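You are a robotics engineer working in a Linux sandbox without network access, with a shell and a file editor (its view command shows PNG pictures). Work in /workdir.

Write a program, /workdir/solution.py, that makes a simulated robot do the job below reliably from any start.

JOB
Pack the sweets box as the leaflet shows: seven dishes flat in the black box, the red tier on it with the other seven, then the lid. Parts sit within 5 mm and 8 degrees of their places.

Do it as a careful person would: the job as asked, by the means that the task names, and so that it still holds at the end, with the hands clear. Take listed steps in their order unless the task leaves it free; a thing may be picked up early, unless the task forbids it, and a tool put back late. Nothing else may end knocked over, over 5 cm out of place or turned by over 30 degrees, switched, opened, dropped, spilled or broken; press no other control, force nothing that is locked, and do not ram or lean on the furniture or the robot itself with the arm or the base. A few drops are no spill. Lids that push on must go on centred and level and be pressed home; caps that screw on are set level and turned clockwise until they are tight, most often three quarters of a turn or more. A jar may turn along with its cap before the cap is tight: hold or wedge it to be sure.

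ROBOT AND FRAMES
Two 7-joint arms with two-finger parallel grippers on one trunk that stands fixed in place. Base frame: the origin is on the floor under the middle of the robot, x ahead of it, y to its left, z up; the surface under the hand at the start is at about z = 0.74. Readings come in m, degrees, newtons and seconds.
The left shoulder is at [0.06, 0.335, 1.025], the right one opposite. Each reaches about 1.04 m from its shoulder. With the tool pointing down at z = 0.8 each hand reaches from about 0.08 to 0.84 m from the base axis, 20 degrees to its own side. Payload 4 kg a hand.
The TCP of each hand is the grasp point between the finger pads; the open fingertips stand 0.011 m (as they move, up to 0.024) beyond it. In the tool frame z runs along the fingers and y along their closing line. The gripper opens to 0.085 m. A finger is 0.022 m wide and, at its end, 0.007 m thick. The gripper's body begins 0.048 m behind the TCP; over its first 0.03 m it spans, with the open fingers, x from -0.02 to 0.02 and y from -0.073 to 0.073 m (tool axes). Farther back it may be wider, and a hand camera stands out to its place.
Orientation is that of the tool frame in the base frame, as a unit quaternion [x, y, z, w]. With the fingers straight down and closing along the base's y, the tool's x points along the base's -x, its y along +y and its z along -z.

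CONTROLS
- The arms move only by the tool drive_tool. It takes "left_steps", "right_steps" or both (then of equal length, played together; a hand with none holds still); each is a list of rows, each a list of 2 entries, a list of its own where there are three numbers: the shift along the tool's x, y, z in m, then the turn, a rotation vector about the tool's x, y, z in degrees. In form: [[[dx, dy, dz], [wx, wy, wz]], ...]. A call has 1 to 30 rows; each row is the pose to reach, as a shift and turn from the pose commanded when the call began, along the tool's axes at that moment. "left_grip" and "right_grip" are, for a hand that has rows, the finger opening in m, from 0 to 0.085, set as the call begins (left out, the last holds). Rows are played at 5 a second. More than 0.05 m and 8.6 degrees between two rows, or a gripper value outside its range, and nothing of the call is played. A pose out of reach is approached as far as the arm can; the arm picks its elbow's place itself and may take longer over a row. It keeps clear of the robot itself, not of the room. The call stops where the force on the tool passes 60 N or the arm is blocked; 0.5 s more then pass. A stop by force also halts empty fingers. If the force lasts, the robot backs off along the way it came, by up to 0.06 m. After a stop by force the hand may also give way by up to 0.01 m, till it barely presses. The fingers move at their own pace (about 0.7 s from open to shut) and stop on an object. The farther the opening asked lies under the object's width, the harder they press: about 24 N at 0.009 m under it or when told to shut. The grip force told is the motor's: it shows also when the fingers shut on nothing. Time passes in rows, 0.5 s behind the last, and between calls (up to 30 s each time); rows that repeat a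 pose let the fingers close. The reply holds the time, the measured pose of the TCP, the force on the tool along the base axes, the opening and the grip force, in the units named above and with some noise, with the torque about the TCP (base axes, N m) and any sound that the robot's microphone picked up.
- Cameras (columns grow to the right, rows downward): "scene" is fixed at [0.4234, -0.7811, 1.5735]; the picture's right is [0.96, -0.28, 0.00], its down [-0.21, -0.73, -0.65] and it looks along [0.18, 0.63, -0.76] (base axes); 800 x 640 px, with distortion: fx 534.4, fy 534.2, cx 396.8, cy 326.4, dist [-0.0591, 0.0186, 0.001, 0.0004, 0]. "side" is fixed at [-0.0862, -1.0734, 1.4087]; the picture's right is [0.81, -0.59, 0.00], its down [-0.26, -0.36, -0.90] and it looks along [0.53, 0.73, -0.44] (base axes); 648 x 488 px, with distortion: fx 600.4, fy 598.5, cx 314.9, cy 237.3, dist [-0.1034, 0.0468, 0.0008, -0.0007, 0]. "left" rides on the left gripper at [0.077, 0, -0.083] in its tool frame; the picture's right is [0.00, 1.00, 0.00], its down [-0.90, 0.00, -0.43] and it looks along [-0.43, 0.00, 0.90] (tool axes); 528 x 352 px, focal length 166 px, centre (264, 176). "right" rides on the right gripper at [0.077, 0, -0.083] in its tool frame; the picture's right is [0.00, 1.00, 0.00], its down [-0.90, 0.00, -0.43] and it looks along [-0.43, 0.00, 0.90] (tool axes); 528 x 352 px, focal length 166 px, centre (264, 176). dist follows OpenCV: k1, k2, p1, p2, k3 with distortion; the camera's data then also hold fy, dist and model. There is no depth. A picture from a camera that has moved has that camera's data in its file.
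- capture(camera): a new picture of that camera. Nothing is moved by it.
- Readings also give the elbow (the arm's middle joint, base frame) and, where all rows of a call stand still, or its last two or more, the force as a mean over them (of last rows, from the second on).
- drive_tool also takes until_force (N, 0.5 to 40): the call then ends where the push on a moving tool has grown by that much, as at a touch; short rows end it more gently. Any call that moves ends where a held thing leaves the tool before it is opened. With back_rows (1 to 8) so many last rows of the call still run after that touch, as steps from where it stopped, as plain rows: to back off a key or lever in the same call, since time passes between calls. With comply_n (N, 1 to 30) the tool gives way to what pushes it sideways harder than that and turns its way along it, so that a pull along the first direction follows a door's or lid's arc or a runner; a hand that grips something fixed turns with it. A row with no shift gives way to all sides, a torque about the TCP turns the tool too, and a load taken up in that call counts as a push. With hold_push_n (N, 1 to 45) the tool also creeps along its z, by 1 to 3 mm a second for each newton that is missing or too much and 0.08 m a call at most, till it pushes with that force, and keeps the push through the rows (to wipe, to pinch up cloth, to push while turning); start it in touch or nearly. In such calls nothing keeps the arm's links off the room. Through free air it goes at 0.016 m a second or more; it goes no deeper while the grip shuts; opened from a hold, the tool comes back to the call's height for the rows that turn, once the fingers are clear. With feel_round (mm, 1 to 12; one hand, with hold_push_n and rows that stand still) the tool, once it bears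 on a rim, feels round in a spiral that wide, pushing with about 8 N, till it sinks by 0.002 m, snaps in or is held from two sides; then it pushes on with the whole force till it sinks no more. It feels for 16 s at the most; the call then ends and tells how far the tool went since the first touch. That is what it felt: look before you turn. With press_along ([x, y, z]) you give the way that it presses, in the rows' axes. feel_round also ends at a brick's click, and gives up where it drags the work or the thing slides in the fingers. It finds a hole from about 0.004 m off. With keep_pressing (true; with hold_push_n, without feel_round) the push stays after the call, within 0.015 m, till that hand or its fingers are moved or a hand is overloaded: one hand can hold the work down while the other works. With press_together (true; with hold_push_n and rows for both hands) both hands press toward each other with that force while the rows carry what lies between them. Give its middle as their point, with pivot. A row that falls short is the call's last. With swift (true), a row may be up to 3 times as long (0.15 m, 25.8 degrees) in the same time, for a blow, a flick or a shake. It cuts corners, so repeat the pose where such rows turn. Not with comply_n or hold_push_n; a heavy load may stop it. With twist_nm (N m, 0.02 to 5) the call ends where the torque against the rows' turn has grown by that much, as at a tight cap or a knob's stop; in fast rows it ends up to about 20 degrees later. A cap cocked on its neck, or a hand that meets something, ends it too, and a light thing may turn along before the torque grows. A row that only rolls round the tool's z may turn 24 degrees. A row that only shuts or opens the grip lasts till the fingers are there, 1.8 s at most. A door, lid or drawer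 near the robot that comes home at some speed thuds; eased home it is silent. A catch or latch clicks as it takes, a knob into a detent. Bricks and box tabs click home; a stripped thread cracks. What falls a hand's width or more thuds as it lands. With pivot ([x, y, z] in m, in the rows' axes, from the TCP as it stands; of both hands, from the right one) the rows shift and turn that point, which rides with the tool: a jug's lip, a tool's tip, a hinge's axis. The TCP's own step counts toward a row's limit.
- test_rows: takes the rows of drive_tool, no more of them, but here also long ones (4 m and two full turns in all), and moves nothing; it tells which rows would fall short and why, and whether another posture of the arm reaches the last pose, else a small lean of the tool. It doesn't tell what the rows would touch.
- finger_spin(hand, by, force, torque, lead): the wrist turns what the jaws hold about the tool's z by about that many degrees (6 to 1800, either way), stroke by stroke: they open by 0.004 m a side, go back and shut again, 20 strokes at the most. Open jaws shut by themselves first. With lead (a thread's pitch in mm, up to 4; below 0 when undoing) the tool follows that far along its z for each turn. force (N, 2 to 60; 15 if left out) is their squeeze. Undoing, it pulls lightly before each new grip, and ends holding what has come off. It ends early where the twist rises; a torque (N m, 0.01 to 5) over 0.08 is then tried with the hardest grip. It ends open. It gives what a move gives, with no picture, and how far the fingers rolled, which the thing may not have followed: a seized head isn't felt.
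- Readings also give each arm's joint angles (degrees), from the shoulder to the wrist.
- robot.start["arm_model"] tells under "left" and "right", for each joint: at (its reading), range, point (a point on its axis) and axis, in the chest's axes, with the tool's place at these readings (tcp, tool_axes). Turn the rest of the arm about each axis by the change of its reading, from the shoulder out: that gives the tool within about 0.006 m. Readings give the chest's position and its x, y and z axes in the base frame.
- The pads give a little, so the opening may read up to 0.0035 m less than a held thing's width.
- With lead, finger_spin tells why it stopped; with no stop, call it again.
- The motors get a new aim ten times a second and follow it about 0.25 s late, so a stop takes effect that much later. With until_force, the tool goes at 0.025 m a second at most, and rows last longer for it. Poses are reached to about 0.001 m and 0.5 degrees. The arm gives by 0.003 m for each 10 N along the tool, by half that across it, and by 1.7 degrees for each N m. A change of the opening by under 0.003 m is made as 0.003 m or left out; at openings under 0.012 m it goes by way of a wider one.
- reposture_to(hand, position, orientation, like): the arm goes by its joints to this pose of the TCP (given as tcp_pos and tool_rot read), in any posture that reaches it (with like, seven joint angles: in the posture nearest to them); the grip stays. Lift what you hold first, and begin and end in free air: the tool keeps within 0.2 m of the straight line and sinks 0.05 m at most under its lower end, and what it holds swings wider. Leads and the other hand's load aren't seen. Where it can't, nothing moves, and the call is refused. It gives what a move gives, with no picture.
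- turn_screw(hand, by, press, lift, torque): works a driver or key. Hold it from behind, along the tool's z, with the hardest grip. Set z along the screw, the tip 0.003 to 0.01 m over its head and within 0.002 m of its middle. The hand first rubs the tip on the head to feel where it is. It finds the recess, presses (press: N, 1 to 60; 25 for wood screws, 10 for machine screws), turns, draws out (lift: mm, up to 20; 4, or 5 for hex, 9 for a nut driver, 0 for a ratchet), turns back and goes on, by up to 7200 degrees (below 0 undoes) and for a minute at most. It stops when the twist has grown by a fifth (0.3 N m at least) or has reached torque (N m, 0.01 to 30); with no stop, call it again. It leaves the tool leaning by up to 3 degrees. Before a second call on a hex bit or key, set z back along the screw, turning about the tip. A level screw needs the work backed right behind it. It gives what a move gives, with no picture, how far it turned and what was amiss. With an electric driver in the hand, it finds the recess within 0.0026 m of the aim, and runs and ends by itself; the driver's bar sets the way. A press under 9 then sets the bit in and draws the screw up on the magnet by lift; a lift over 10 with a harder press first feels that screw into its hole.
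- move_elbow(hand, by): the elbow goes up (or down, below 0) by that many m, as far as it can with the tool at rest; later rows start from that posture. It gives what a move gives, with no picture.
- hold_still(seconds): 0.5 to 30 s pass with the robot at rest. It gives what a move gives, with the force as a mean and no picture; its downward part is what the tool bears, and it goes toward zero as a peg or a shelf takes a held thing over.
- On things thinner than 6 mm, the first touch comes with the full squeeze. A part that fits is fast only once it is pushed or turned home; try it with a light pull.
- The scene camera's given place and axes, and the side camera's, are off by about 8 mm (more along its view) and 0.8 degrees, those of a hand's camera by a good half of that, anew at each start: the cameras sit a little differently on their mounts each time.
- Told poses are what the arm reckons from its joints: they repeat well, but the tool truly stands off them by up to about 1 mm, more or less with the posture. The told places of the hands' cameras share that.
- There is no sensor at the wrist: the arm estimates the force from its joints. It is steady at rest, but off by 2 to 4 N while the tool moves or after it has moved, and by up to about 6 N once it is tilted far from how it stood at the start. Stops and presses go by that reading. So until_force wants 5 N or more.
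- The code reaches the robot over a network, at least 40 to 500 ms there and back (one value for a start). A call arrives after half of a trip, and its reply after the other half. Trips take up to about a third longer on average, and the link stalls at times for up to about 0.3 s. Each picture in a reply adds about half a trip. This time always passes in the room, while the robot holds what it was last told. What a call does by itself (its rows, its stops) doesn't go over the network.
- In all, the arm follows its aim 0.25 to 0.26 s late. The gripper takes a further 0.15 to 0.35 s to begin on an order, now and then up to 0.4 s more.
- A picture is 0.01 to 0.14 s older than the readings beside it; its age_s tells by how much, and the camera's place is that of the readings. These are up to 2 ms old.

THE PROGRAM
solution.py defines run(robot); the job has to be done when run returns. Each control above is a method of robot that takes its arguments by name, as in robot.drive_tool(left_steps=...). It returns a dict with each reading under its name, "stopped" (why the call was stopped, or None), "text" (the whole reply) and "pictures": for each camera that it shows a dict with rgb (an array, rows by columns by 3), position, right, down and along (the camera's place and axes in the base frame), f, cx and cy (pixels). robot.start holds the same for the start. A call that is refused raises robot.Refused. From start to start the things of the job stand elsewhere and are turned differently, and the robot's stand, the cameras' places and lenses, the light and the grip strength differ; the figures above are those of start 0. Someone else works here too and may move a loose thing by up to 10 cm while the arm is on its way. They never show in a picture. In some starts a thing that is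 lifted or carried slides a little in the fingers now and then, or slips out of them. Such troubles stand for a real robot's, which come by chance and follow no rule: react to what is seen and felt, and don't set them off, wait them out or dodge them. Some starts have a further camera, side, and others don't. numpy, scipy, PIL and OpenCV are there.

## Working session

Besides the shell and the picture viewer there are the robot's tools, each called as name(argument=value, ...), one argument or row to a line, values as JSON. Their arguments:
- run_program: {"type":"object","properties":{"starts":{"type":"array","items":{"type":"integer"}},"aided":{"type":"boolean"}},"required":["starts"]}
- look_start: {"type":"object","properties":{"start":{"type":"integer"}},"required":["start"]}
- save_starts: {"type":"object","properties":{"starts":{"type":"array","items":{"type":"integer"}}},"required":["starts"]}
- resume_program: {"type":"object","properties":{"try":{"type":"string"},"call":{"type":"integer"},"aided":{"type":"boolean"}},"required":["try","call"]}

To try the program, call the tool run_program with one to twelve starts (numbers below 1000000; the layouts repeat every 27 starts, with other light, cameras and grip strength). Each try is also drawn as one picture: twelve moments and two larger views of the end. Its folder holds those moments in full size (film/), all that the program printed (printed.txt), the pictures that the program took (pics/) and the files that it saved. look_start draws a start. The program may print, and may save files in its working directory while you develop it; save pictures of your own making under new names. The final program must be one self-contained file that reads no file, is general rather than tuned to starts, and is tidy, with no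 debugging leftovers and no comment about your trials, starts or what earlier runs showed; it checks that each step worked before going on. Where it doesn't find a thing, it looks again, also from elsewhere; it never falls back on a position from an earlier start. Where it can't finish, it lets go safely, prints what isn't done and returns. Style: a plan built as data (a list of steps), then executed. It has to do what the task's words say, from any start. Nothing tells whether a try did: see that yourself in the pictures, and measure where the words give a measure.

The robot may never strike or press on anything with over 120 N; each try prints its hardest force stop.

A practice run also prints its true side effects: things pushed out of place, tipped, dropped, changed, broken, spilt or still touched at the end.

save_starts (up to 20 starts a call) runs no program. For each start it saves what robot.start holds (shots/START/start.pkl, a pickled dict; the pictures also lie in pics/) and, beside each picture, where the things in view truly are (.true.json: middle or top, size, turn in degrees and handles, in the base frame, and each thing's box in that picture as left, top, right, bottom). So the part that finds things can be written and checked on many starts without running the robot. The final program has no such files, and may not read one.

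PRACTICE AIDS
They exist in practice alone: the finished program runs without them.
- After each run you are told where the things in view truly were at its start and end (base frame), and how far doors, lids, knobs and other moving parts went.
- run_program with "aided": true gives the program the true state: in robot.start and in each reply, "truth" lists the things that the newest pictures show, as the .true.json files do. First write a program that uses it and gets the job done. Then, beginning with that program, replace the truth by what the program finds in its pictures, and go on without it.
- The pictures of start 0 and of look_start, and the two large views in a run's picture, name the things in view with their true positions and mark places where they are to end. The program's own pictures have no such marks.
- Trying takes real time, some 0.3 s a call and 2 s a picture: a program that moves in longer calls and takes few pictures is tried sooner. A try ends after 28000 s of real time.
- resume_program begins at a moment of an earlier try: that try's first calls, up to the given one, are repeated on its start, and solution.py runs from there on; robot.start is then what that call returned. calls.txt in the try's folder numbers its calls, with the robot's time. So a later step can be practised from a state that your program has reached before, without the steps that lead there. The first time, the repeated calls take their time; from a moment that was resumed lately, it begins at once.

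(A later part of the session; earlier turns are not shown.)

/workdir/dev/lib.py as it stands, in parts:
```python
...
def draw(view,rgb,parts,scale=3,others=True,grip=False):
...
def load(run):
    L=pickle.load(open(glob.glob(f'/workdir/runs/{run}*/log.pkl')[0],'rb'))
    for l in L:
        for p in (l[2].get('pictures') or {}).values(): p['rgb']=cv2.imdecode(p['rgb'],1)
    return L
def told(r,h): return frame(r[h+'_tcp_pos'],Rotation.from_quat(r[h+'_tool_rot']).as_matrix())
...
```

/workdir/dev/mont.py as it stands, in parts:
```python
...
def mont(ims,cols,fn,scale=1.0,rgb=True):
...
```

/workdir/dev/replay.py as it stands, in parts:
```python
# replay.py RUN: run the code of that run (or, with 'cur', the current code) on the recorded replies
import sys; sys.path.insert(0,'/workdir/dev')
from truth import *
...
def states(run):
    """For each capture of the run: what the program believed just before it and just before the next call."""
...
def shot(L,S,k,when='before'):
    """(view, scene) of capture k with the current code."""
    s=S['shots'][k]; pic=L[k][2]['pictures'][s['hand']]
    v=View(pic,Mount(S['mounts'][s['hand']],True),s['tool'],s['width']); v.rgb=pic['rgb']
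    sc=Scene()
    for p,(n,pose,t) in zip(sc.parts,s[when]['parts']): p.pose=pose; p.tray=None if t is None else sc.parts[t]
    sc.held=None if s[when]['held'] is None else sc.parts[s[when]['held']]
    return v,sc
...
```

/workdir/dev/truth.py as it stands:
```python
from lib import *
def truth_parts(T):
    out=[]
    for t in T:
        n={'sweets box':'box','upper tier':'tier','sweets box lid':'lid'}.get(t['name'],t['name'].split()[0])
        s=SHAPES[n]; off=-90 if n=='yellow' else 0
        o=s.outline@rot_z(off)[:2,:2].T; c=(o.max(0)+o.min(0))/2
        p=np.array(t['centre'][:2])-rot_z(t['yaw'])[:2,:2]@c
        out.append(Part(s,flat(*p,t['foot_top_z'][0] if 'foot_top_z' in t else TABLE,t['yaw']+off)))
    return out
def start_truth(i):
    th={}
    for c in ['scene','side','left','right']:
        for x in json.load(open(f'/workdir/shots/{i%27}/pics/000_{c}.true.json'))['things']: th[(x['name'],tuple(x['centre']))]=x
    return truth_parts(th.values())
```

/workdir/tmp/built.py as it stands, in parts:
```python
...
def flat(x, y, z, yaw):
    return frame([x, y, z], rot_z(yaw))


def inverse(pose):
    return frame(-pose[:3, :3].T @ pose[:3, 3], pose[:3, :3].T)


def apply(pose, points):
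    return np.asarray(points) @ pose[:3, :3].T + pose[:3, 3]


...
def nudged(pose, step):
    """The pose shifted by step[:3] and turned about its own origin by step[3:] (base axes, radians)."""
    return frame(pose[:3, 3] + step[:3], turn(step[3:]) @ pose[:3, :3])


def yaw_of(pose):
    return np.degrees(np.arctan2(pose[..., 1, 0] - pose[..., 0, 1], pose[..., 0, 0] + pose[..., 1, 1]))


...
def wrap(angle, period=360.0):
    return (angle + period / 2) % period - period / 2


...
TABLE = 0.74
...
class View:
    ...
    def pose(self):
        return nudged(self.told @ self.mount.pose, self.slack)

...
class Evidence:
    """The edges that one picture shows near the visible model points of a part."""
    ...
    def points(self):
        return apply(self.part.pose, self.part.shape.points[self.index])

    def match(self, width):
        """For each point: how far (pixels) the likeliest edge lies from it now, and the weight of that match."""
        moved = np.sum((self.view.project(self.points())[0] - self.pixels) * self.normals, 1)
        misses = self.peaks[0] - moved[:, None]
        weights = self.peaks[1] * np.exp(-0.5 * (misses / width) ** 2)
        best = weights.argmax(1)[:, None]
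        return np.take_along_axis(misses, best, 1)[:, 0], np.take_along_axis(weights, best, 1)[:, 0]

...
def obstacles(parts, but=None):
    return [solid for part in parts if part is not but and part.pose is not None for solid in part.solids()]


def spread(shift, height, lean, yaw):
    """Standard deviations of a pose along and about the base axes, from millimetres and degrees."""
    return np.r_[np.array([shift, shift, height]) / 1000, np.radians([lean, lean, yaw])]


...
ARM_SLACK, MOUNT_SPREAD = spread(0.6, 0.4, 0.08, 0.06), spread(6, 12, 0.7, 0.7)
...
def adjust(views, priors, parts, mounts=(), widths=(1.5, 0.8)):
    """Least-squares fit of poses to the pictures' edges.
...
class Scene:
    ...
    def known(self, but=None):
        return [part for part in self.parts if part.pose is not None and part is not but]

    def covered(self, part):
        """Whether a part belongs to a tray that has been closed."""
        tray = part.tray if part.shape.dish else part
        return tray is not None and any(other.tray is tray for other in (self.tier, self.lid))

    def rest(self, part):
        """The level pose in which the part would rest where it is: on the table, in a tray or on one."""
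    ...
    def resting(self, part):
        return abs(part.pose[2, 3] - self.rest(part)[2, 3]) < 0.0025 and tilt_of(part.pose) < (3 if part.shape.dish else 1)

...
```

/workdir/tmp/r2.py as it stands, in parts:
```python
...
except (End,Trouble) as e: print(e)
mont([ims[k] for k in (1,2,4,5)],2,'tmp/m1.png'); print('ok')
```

```bash
cd /workdir; cat > tmp/t.py <<'E'
import sys; sys.path.insert(0,'/workdir/dev')
from replay import *
ims=[]
for run in ('014_start0','014_start2'):
    L=load(run); S=states(run)
    ks=[k for k,s in S['shots'].items() if s['before']['held']==1]; print(run,ks)
    for k in ([ks[0],ks[2]] if run[-1]=='0' else [ks[0],ks[8]]):
        v,sc=shot(L,S,k); im=draw(v,v.rgb,[sc.tier,sc.box],2); cv2.putText(im,f'{run} {k}',(4,20),0,.7,(0,255,0),2); ims.append(im)
mont(ims,2,'tmp/m1.png'); print('ok')
E
OMP_NUM_THREADS=1 python3 tmp/t.py
```

```text
014_start0 [239, 242, 257, 262, 267, 273, 278, 292, 297, 302, 308, 313, 327, 332, 337, 343, 348, 362, 367, 372, 378, 383, 397, 399, 404, 409, 415, 420, 425, 439, 444, 449, 455, 460, 465, 479, 484, 489, 495, 500]
014_start2 [155, 160, 165, 171, 185, 190, 195, 201, 206, 208, 213, 219, 224, 229, 235, 240, 245, 267, 272, 277, 283, 288, 293, 299, 304, 309, 323]
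ok
```

View /workdir/tmp/m1.png

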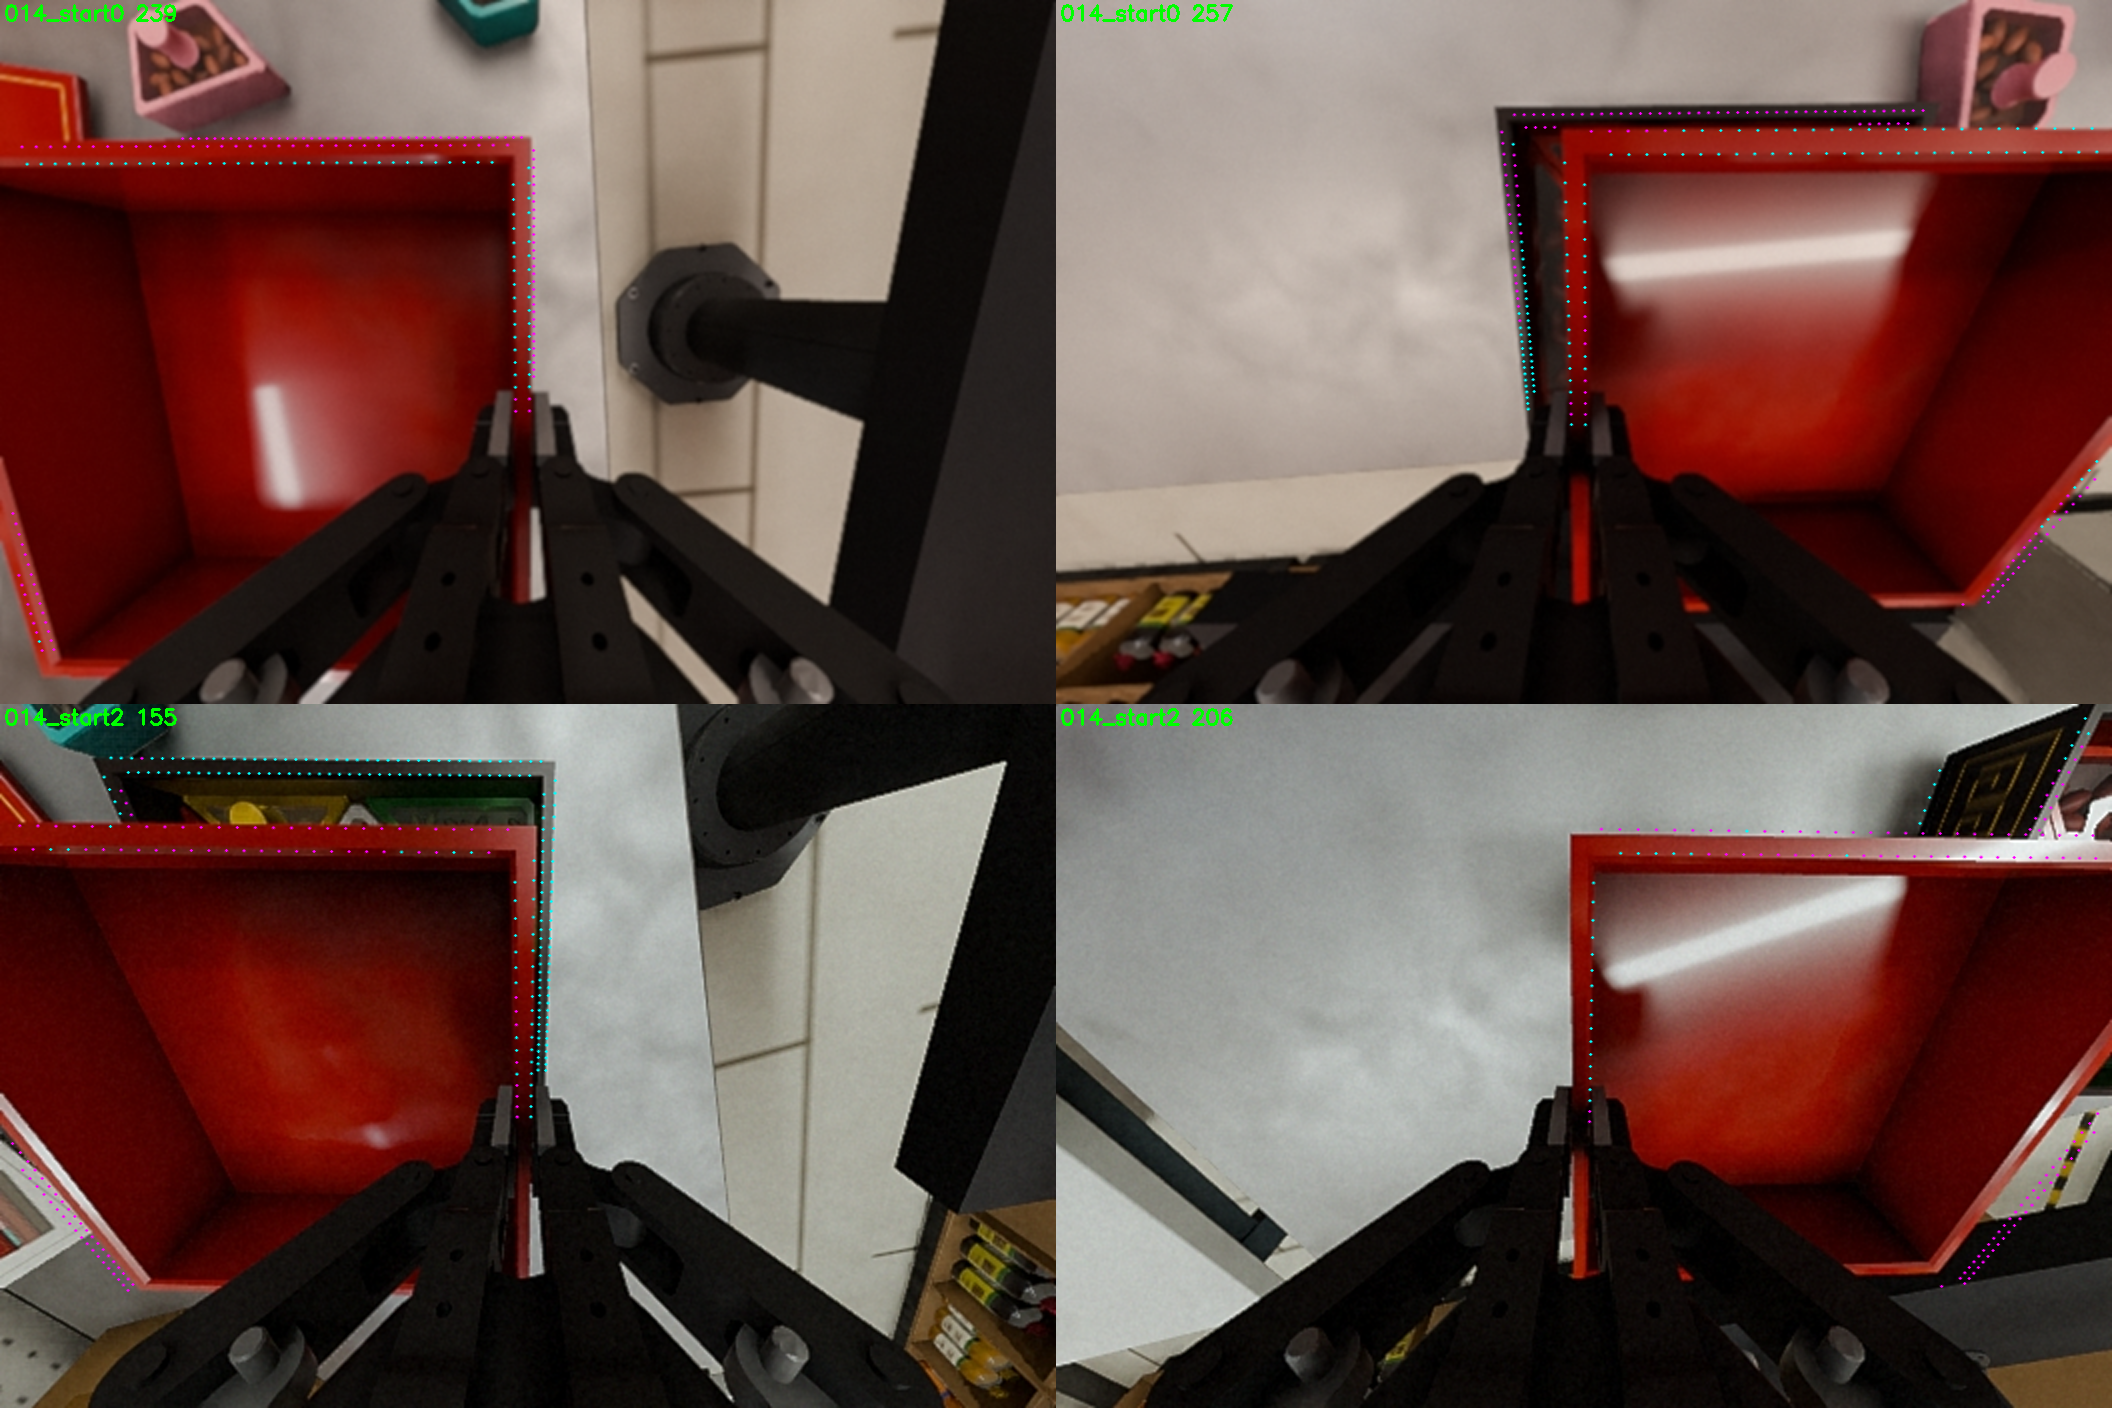

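```bash
cd /workdir; cat > tmp/ba.py <<'E'
import sys; sys.path.insert(0,'/workdir/dev')
from replay import *
run=sys.argv[1]; L=load(run); S=states(run)
for hand in ('left','right'):
    ks=[k for k,s in S['shots'].items() if s['hand']==hand and k>31]
    if len(ks)<8: continue
    obs=[] # (view, part key, local points, matched pixel, normal, weight, edge)
    keys={}
    for k in ks:
        v,sc=shot(L,S,k,'after')
        for p in sc.known(sc.held):
            if sc.covered(p) or not sc.resting(p) or np.linalg.norm((p.pose-v.pose)[:2,3])>0.22+p.shape.radius: continue
            if abs(sc.rest(p)[2,3]-TABLE)>1e-4: continue
            p0=p.pose; p.pose=sc.rest(p)
            f=adjust([v],{p:(p.pose,spread(3,1.5,0.5,3))},sc.parts)[p]
            if f.share>0.65 and f.count>40:
                e=Evidence(v,p,obstacles(sc.parts,p),4); m,w=e.match(1.0); g=w>0.4
                key=next((q for q in keys if q[0]==p.name and np.linalg.norm(keys[q][:2,3]-p.pose[:2,3])<0.006),None)
                if key is None: key=(p.name,len(keys)); keys[key]=flat(*p.pose[:2,3],TABLE,yaw_of(p.pose))
                if abs(wrap(yaw_of(keys[key])-yaw_of(p.pose)))<3:
                    obs.append((k,v,key,p.shape.points[e.index][g],(e.pixels+m[:,None]*e.normals)[g],e.normals[g],p.shape.edges[e.index][g]))
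            p.pose=p0
    kl=list(keys); vl=sorted({o[0] for o in obs}); print(hand,len(vl),'views',len(kl),'parts',sum(len(o[3]) for o in obs))
    from scipy.sparse import lil_matrix
    def res(x,free):
        g=x[:12]*free; P=x[12:12+3*len(kl)].reshape(-1,3); V=x[12+3*len(kl):].reshape(-1,6); out=[]
        mount=nudged(S['mounts'][hand],g[:6]*[1e-3,1e-3,1e-3,.01745,.01745,.01745])
        for k,v,key,pts,px,nr,ed in obs:
            a=P[kl.index(key)]; pose=nudged(keys[key],np.r_[a[0]*1e-3,a[1]*1e-3,g[10]*1e-3,0,0,a[2]*.01745])
            cam=nudged(v.told@mount,V[vl.index(k)]*ARM_SLACK); l=apply(inverse(cam)@pose,pts); u=l[:,:2]/l[:,2:]
            u=u*(1+g[9]*.01*np.sum(u*u,1,keepdims=True))
            out.append(np.sum((v.focal*(1+g[6]*.01)*u+v.centre+g[7:9]-px)*nr,1)/np.array([.7,.7,1.5,.9])[ed])
        return np.r_[np.concatenate(out),V.ravel(),x[:12]*.01]
    n=12+3*len(kl)+6*len(vl); r0=res(np.zeros(n),np.ones(12)); sp=lil_matrix((len(r0),n)); i=0
    for k,v,key,pts,*_ in obs:
        j=i+len(pts); sp[i:j,:12]=1; a=12+3*kl.index(key); sp[i:j,a:a+3]=1; a=12+3*len(kl)+6*vl.index(k); sp[i:j,a:a+6]=1; i=j
    for q in range(6*len(vl)): sp[i+q,12+3*len(kl)+q]=1
    for q in range(12): sp[i+6*len(vl)+q,q]=1
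    for free in ([0]*12,[1]*6+[0]*6,[1]*7+[0]*5,[1]*10+[0]*2,[1]*11+[0]):
        free=np.array(free); r=least_squares(res,np.zeros(n),jac_sparsity=sp,args=(free,),loss='soft_l1',max_nfev=15,x_scale='jac')
        print(round(r.cost),r.x[:11]*free[:11],'slack rms',np.sqrt((r.x[12+3*len(kl):].reshape(-1,6)**2).mean(0)))
E
export OMP_NUM_THREADS=1; (python3 tmp/ba.py 014_start0 > tmp/o1 & python3 tmp/ba.py 014_start2 > tmp/o2; wait); cat tmp/o1 tmp/o2
```

```text
left 80 views 19 parts 25630
3238 [-0.  0.  0.  0.  0.  0.  0.  0.  0.  0.  0.] slack rms [1.441 4.041 2.83  1.74  1.69  1.7  ]
3177 [-0.397 -0.092  0.843  0.052  0.037 -0.086  0.     0.     0.     0.     0.   ] slack rms [0.95  3.58  2.46  1.27  1.448 1.635]
3169 [-0.401 -0.146  0.549  0.025  0.043 -0.097  0.285  0.     0.     0.     0.   ] slack rms [0.951 3.602 2.449 1.273 1.366 1.661]
3174 [-0.317  0.065  0.499 -0.025  0.043 -0.103  0.331  0.126  0.472 -0.037  0.   ] slack rms [0.959 3.51  2.37  1.289 1.31  1.677]
3145 [-0.329  0.118  0.384 -0.021  0.043 -0.102  0.287  0.116  0.443 -0.044  0.289] slack rms [0.973 3.529 2.414 1.294 1.31  1.636]
left 49 views 18 parts 18694
1563 [-0.  0.  0.  0.  0.  0.  0.  0.  0.  0.  0.] slack rms [0.828 1.263 1.721 1.229 1.12  0.997]
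1531 [-0.186  0.066  0.747 -0.05   0.033  0.032  0.     0.     0.     0.     0.   ] slack rms [0.615 1.228 1.22  1.224 0.992 1.019]
1530 [-0.186  0.016  0.593 -0.065  0.032  0.032  0.093  0.     0.     0.     0.   ] slack rms [0.612 1.238 1.239 1.217 0.994 1.026]
1521 [-0.362 -0.153  1.045 -0.026  0.033  0.043 -0.101 -0.179 -0.31  -0.052  0.   ] slack rms [0.65  1.268 1.174 1.243 1.005 1.06 ]
1520 [-0.343 -0.415  1.589 -0.032  0.033  0.04  -0.073 -0.173 -0.286 -0.051 -0.66 ] slack rms [0.638 1.234 1.167 1.244 0.985 1.059]
right 20 views 7 parts 3906
326 [0. 0. 0. 0. 0. 0. 0. 0. 0. 0. 0.] slack rms [0.701 1.032 0.946 1.119 1.128 1.156]
318 [ 0.015 -0.463  0.171 -0.002 -0.11  -0.106  0.     0.     0.     0.     0.   ] slack rms [0.708 0.905 0.902 0.892 1.083 1.091]
317 [ 0.119 -0.739 -1.062 -0.039 -0.113 -0.086  0.469  0.     0.     0.     0.   ] slack rms [0.696 0.916 0.911 0.901 1.115 1.122]
314 [ 0.139 -0.184 -0.823 -0.005 -0.082 -0.089  0.249  0.13   0.277  0.152  0.   ] slack rms [0.781 0.953 0.901 0.886 1.169 1.086]
313 [ 0.214 -0.72   0.748 -0.005 -0.077 -0.113  0.256  0.169  0.153  0.15  -1.622] slack rms [0.723 0.991 0.905 0.868 1.153 1.093]
```

```bash
cd /workdir; cat > tmp/t.py <<'E'
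import sys; sys.path.insert(0,'/workdir/dev')
from replay import *
ims=[]
run='014_start0'; L=load(run); S=states(run)
print([k for k in S['shots'] if 245<k<300])
for k,w in ((257,'before'),(267,'after'),(283,'after')):
    v,sc=shot(L,S,k,w); 
    if k==283: sc.tier.pose=sc.rest(sc.tier)
    im=draw(v,v.rgb,[sc.tier],4); cv2.putText(im,f'{run} {k}',(4,20),0,.7,(0,255,0),2); ims.append(im[100:,1000:] if k!=283 else im[100:,600:1712])
    e=Evidence(v,sc.tier,[],6); m,w=e.match(1.5); ed=sc.tier.shape.edges[e.index]; sd=np.round(np.degrees(np.arctan2(*sc.tier.shape.sides[e.index][:,1::-1].T)))
    for q in np.unique(ed):
        for s in np.unique(sd[ed==q]):
            g=(ed==q)&(sd==s); print(k,q,s,g.sum(),np.round(m[g][::4],1),round(w[g].mean(),2))
mont(ims,2,'tmp/m1.png'); print('ok')
E
OMP_NUM_THREADS=1 python3 tmp/t.py
```

```text
[247, 251, 257, 262, 267, 273, 278, 283, 286, 292, 297]
257 0 -90.0 19 [4.4 4.1 4.  4.8 2. ] 0.06
257 0 -0.0 28 [ 0.4 -0.6 -0.7 -1.3 -1.1 -1.4 -1.7] 0.72
257 0 90.0 19 [-0.7 -1.  -1.1 -0.9 -2. ] 0.66
257 1 -90.0 18 [-0.1  0.2 -2.4 -0.7 -1.6] 0.51
257 1 0.0 1 [-3.] 0.11
257 1 90.0 20 [-4.5 -4.6 -4.5 -0.3 -0.1] 0.27
257 1 180.0 28 [-0.6 -0.3 -0.1 -0.1  0.1 -0.1  0.2] 0.77
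267 0 -90.0 20 [-0.4 -0.6 -0.6  0.4  0. ] 0.88
267 0 -0.0 27 [ 0.4 -0.4 -0.2 -0.  -0.1 -0.2 -0. ] 0.94
267 0 90.0 18 [ 0.2 -0.  -1.2  0.4  0. ] 0.81
267 1 -90.0 17 [-0.2  0.1 -2.5 -0.2  0.3] 0.48
267 1 0.0 1 [-0.7] 0.87
267 1 90.0 21 [-0.3 -0.3 -0.1 -0.1 -0.2  0.1] 0.62
267 1 180.0 27 [-0.  -0.   0.1 -0.  -0.3 -0.2 -0.3] 0.75
283 0 -180.0 10 [-1.  -1.1 -1.3] 0.74
283 0 -90.0 43 [-2.2 -3.  -3.3 -3.4  1.5  1.   0.9  2.   1.9  2.2  2. ] 0.35
283 0 -0.0 43 [-0.5 -0.6 -0.6 -0.4 -0.5 -0.6 -0.7 -0.6 -0.4 -0.5 -0.4] 0.9
283 0 90.0 43 [0.2 0.4 0.1 0.4 0.1 0.3 0.2 0.1 0.3 0.4 0.2] 0.96
283 1 -90.0 41 [-2.1 -1.9 -1.6 -1.3 -1.  -0.9 -0.8 -0.9 -1.2 -1.  -0.7] 0.61
283 1 0.0 10 [-0.8 -0.3 -0.5] 0.89
283 1 90.0 41 [-0.3 -0.6 -0.5 -0.7 -0.9 -0.9 -1.  -0.6 -0.6 -0.9 -0.7] 0.72
283 1 180.0 41 [-0.3 -2.4 -0.2 -0.1  0.3  0.4  0.4  0.5  0.5  0.7 -1.9] 0.74
ok
```

View /workdir/tmp/m1.png

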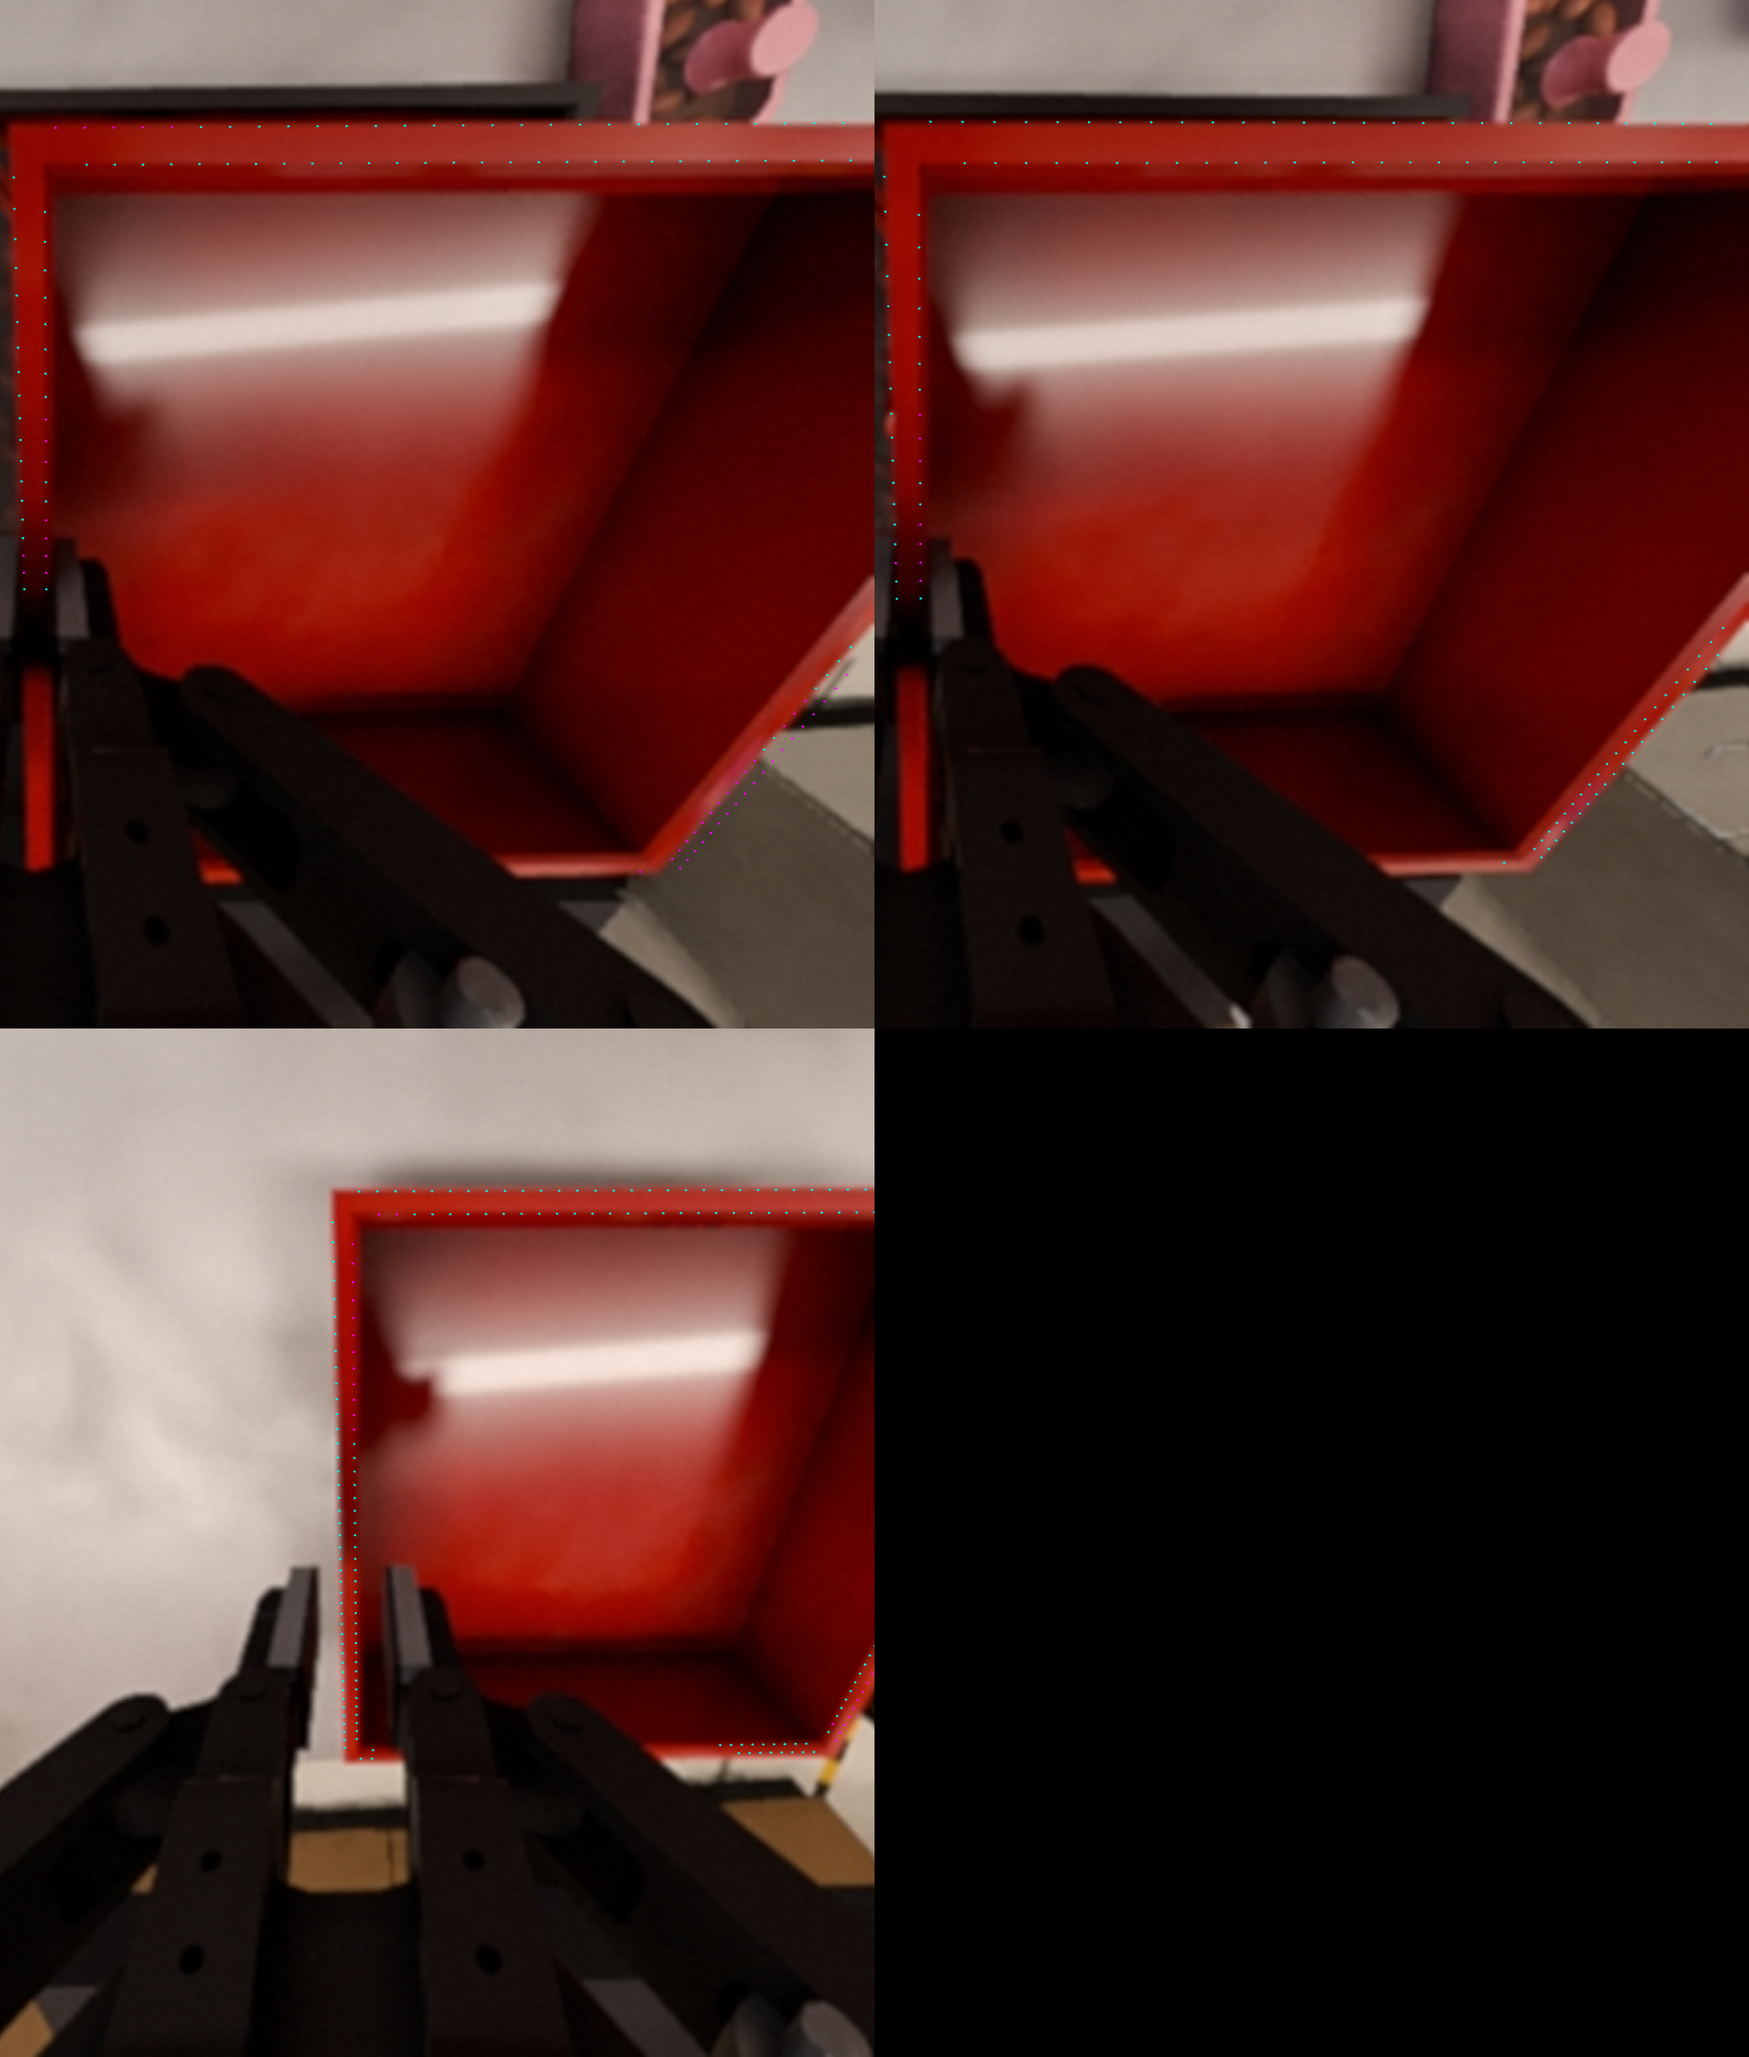

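```bash
cd /workdir; sed 's/np.float64//g' runs/014_start0/printed.txt | grep -A22 'call 250' | cut -c1-200; cat > tmp/dims.py <<'E'
import sys; sys.path.insert(0,'/workdir/dev')
from replay import *
# residuals (mm, toward the part's surface) by edge type for resting trays
for run in sys.argv[1:]:
    L=load(run); S=states(run); acc={}
    for k,s in S['shots'].items():
        if k<32: continue
        v,sc=shot(L,S,k,'after')
        for p in (sc.box,sc.tier,sc.lid):
            if p is sc.held or p.pose is None or sc.covered(p) or not sc.resting(p) or np.linalg.norm((p.pose-v.pose)[:2,3])>0.25: continue
            p.pose=sc.rest(p); f=adjust([v],{p:(p.pose,spread(3,0.2,0.05,3))},sc.parts)[p]
            if f.share<0.6: continue
            e=Evidence(v,p,obstacles(sc.parts,p),4); m,w=e.match(1.5); ed=p.shape.edges[e.index]; gain=np.linalg.norm(e.gains,axis=1)/1000
            for q,fa,mm,ww,g in zip(ed,e.facing,m,w,gain):
                if ww>0.3: acc.setdefault((p.name,int(q),bool(fa),int(min(g/0.5,3))),[]).append(mm)
    for key in sorted(acc): print(run,key,len(acc[key]),'px median',round(np.median(acc[key]),2),'sd',round(np.std(acc[key]),2))
E
export OMP_NUM_THREADS=1; (python3 tmp/dims.py 014_start0 > tmp/o1 & python3 tmp/dims.py 014_start2 > tmp/o2; wait); paste tmp/o1 tmp/o2 | cut -c1-200
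```

```text
put on the tier left True 0.0 tilt 0 call 250
   pick off [ 1.9 -1.3 -2.3 -0.2 -1.4  0.2]
      gauge [((0.69), 129, [0.7, 2.1, 1.3, 1.6, -0.9, -0.1]), ((0.57), 136, [0.0, 6.7, 3.5, 1.9, -0.5, -0.0])]
   held 0.69 129 [ 0.1 -0.4 -3.8 -1.6  0.9  0.1] tray 0.91 154 [0.19 0.2  0.07]
   target off [ 2.7  1.2 -3.8 -1.6  0.8  0.1]
   down True [-0.4  0.2  5.  -0.1 -0.1 -0.1]
      gauge [((0.73), 131, [-0.5, 0.9, 1.5, 1.0, 0.1, 0.1]), ((0.73), 112, [-0.6, 1.6, 2.4, 1.6, 0.1, 0.2])]
   held 0.73 131 [ 0.5  0.  -3.  -1.  -0.1 -0.1] tray 0.94 116 [0.19 0.19 0.07]
   target off [ 0.5  0.1 -3.  -1.  -0.1 -0.1]
   down True [ 0.  -0.   8.   0.1 -0.1  0.1]
      gauge [((0.73), 131, [-0.0, 0.5, 0.4, 0.3, 0.1, 0.0]), ((0.73), 113, [-0.1, 0.8, 0.8, 0.6, 0.1, 0.1])]
   held 0.73 131 [ 0.  -0.2 -0.9 -0.3 -0.1 -0. ] tray 0.93 119 [0.19 0.19 0.07]
   target off [ 0.1 -0.  -0.9 -0.3 -0.1 -0.1]
   down True [-0.1 -0.4  8.5  0.1  0.1  0.2]
put on the tier: the tier part does not go down into its place
      gauge [((0.79), 131, [-0.0, -2.6, -2.5, -1.6, 0.0, -0.0]), ((0.8), 134, [0.2, -3.7, -4.0, -2.7, -0.0, -0.1])]
   held 0.79 131 [ 0.   0.9  5.   1.6 -0.   0. ] tray False
   target off [ 0.   0.9  5.   1.6 -0.   0. ]
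   down True [ 1.2 -0.   4.3 -0.3 -0.1 -0.1]
      gauge [((0.79), 133, [-0.1, -0.2, -1.2, -0.7, 0.2, -0.0]), ((0.8), 134, [0.0, -0.7, -1.9, -1.1, 0.2, -0.1])]
   held 0.79 133 [-0.3 -0.5  2.2  0.7 -0.2  0. ] tray False
   target off [-0.2 -0.5  2.2  0.7 -0.2  0. ]
   down True [-0.8  0.2  1.6 -0.1  0.2 -0.2]
014_start0 ('box', 0, False, 1) 567 px median -0.05 sd 0.22	014_start2 ('box', 0, False, 1) 529 px median -0.06 sd 0.36
014_start0 ('box', 0, False, 2) 2323 px median -0.17 sd 0.38	014_start2 ('box', 0, False, 2) 1184 px median -0.06 sd 0.23
014_start0 ('box', 0, False, 3) 678 px median -0.0 sd 0.17	014_start2 ('box', 0, False, 3) 763 px median -0.01 sd 0.19
014_start0 ('box', 0, True, 1) 84 px median -0.23 sd 0.25	014_start2 ('box', 0, True, 1) 56 px median -0.04 sd 0.34
014_start0 ('box', 0, True, 2) 167 px median -0.22 sd 0.16	014_start2 ('box', 0, True, 2) 212 px median -0.06 sd 0.26
014_start0 ('box', 1, False, 1) 498 px median -0.0 sd 0.43	014_start2 ('box', 0, True, 3) 30 px median -0.16 sd 0.07
014_start0 ('box', 1, False, 2) 172 px median -0.34 sd 0.51	014_start2 ('box', 1, False, 1) 97 px median 0.03 sd 0.43
014_start0 ('box', 1, True, 1) 481 px median -0.09 sd 0.51	014_start2 ('box', 1, False, 2) 345 px median -0.03 sd 0.46
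014_start0 ('box', 1, True, 2) 1866 px median 0.01 sd 0.69	014_start2 ('box', 1, False, 3) 34 px median -0.25 sd 0.61
014_start0 ('box', 1, True, 3) 246 px median 0.08 sd 0.22	014_start2 ('box', 1, True, 1) 504 px median -0.06 sd 0.69
014_start0 ('box', 2, True, 0) 12 px median 0.25 sd 0.11	014_start2 ('box', 1, True, 2) 1304 px median 0.02 sd 0.63
014_start0 ('box', 2, True, 1) 212 px median 0.18 sd 0.32	014_start2 ('box', 1, True, 3) 498 px median 0.03 sd 0.16
014_start0 ('lid', 0, False, 1) 129 px median -0.03 sd 0.07	014_start2 ('box', 2, True, 0) 7 px median 0.11 sd 0.06
014_start0 ('lid', 0, False, 2) 9 px median -0.12 sd 0.05	014_start2 ('box', 2, True, 1) 284 px median 0.03 sd 0.25
014_start0 ('lid', 0, False, 3) 15 px median -0.03 sd 0.25	014_start2 ('box', 2, True, 2) 51 px median 0.04 sd 0.14
014_start0 ('lid', 0, True, 1) 10 px median -0.12 sd 0.03	014_start2 ('lid', 0, False, 0) 123 px median 0.13 sd 0.15
014_start0 ('lid', 0, True, 2) 33 px median -0.08 sd 0.05	014_start2 ('lid', 0, False, 1) 726 px median -0.02 sd 0.15
014_start0 ('lid', 2, True, 1) 14 px median 0.38 sd 0.06	014_start2 ('lid', 0, False, 2) 121 px median -0.07 sd 0.23
014_start0 ('lid', 2, True, 2) 29 px median 0.24 sd 0.1	014_start2 ('lid', 3, False, 1) 73 px median 0.1 sd 0.4
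014_start0 ('lid', 3, False, 1) 10 px median -0.47 sd 0.38	014_start2 ('lid', 3, False, 2) 31 px median 0.35 sd 0.71
014_start0 ('lid', 3, False, 2) 4 px median 0.12 sd 0.38	014_start2 ('lid', 3, True, 1) 70 px median -0.16 sd 0.38
014_start0 ('lid', 3, True, 1) 11 px median -0.63 sd 0.26	014_start2 ('lid', 3, True, 2) 22 px median -0.04 sd 0.44
014_start0 ('lid', 3, True, 2) 6 px median -0.57 sd 0.73	014_start2 ('tier', 0, False, 1) 330 px median -0.1 sd 0.25
014_start0 ('lid', 3, True, 3) 4 px median 0.43 sd 0.87	014_start2 ('tier', 0, False, 2) 1607 px median -0.03 sd 0.29
014_start0 ('tier', 0, False, 1) 491 px median -0.1 sd 0.81	014_start2 ('tier', 0, False, 3) 925 px median -0.01 sd 0.2
014_start0 ('tier', 0, False, 2) 670 px median -0.12 sd 0.37	014_start2 ('tier', 0, True, 1) 94 px median -0.19 sd 0.38
014_start0 ('tier', 0, False, 3) 977 px median 0.02 sd 0.54	014_start2 ('tier', 0, True, 2) 326 px median -0.19 sd 0.24
014_start0 ('tier', 0, True, 2) 290 px median -0.24 sd 0.3	014_start2 ('tier', 0, True, 3) 84 px median 0.02 sd 0.19
014_start0 ('tier', 0, True, 3) 129 px median -0.19 sd 0.16	014_start2 ('tier', 1, False, 1) 196 px median -0.25 sd 0.5
014_start0 ('tier', 1, False, 1) 90 px median -0.56 sd 0.35	014_start2 ('tier', 1, False, 2) 471 px median -0.22 sd 0.6
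014_start0 ('tier', 1, False, 2) 439 px median -0.43 sd 0.5	014_start2 ('tier', 1, False, 3) 88 px median -0.01 sd 0.51
014_start0 ('tier', 1, False, 3) 128 px median -0.4 sd 0.48	014_start2 ('tier', 1, True, 1) 224 px median -0.07 sd 0.9
014_start0 ('tier', 1, True, 1) 381 px median -0.49 sd 0.68	014_start2 ('tier', 1, True, 2) 1404 px median 0.06 sd 0.64
014_start0 ('tier', 1, True, 2) 726 px median -0.15 sd 0.65	014_start2 ('tier', 1, True, 3) 838 px median 0.1 sd 0.33
014_start0 ('tier', 1, True, 3) 868 px median -0.07 sd 0.27	014_start2 ('tier', 2, True, 1) 221 px median -0.07 sd 0.32
014_start0 ('tier', 2, True, 1) 178 px median 0.16 sd 0.19	014_start2 ('tier', 2, True, 2) 73 px median -0.02 sd 0.08
014_start0 ('tier', 2, True, 2) 150 px median 0.01 sd 0.25	014_start2 ('tier', 2, True, 3) 40 px median -0.01 sd 0.27
```

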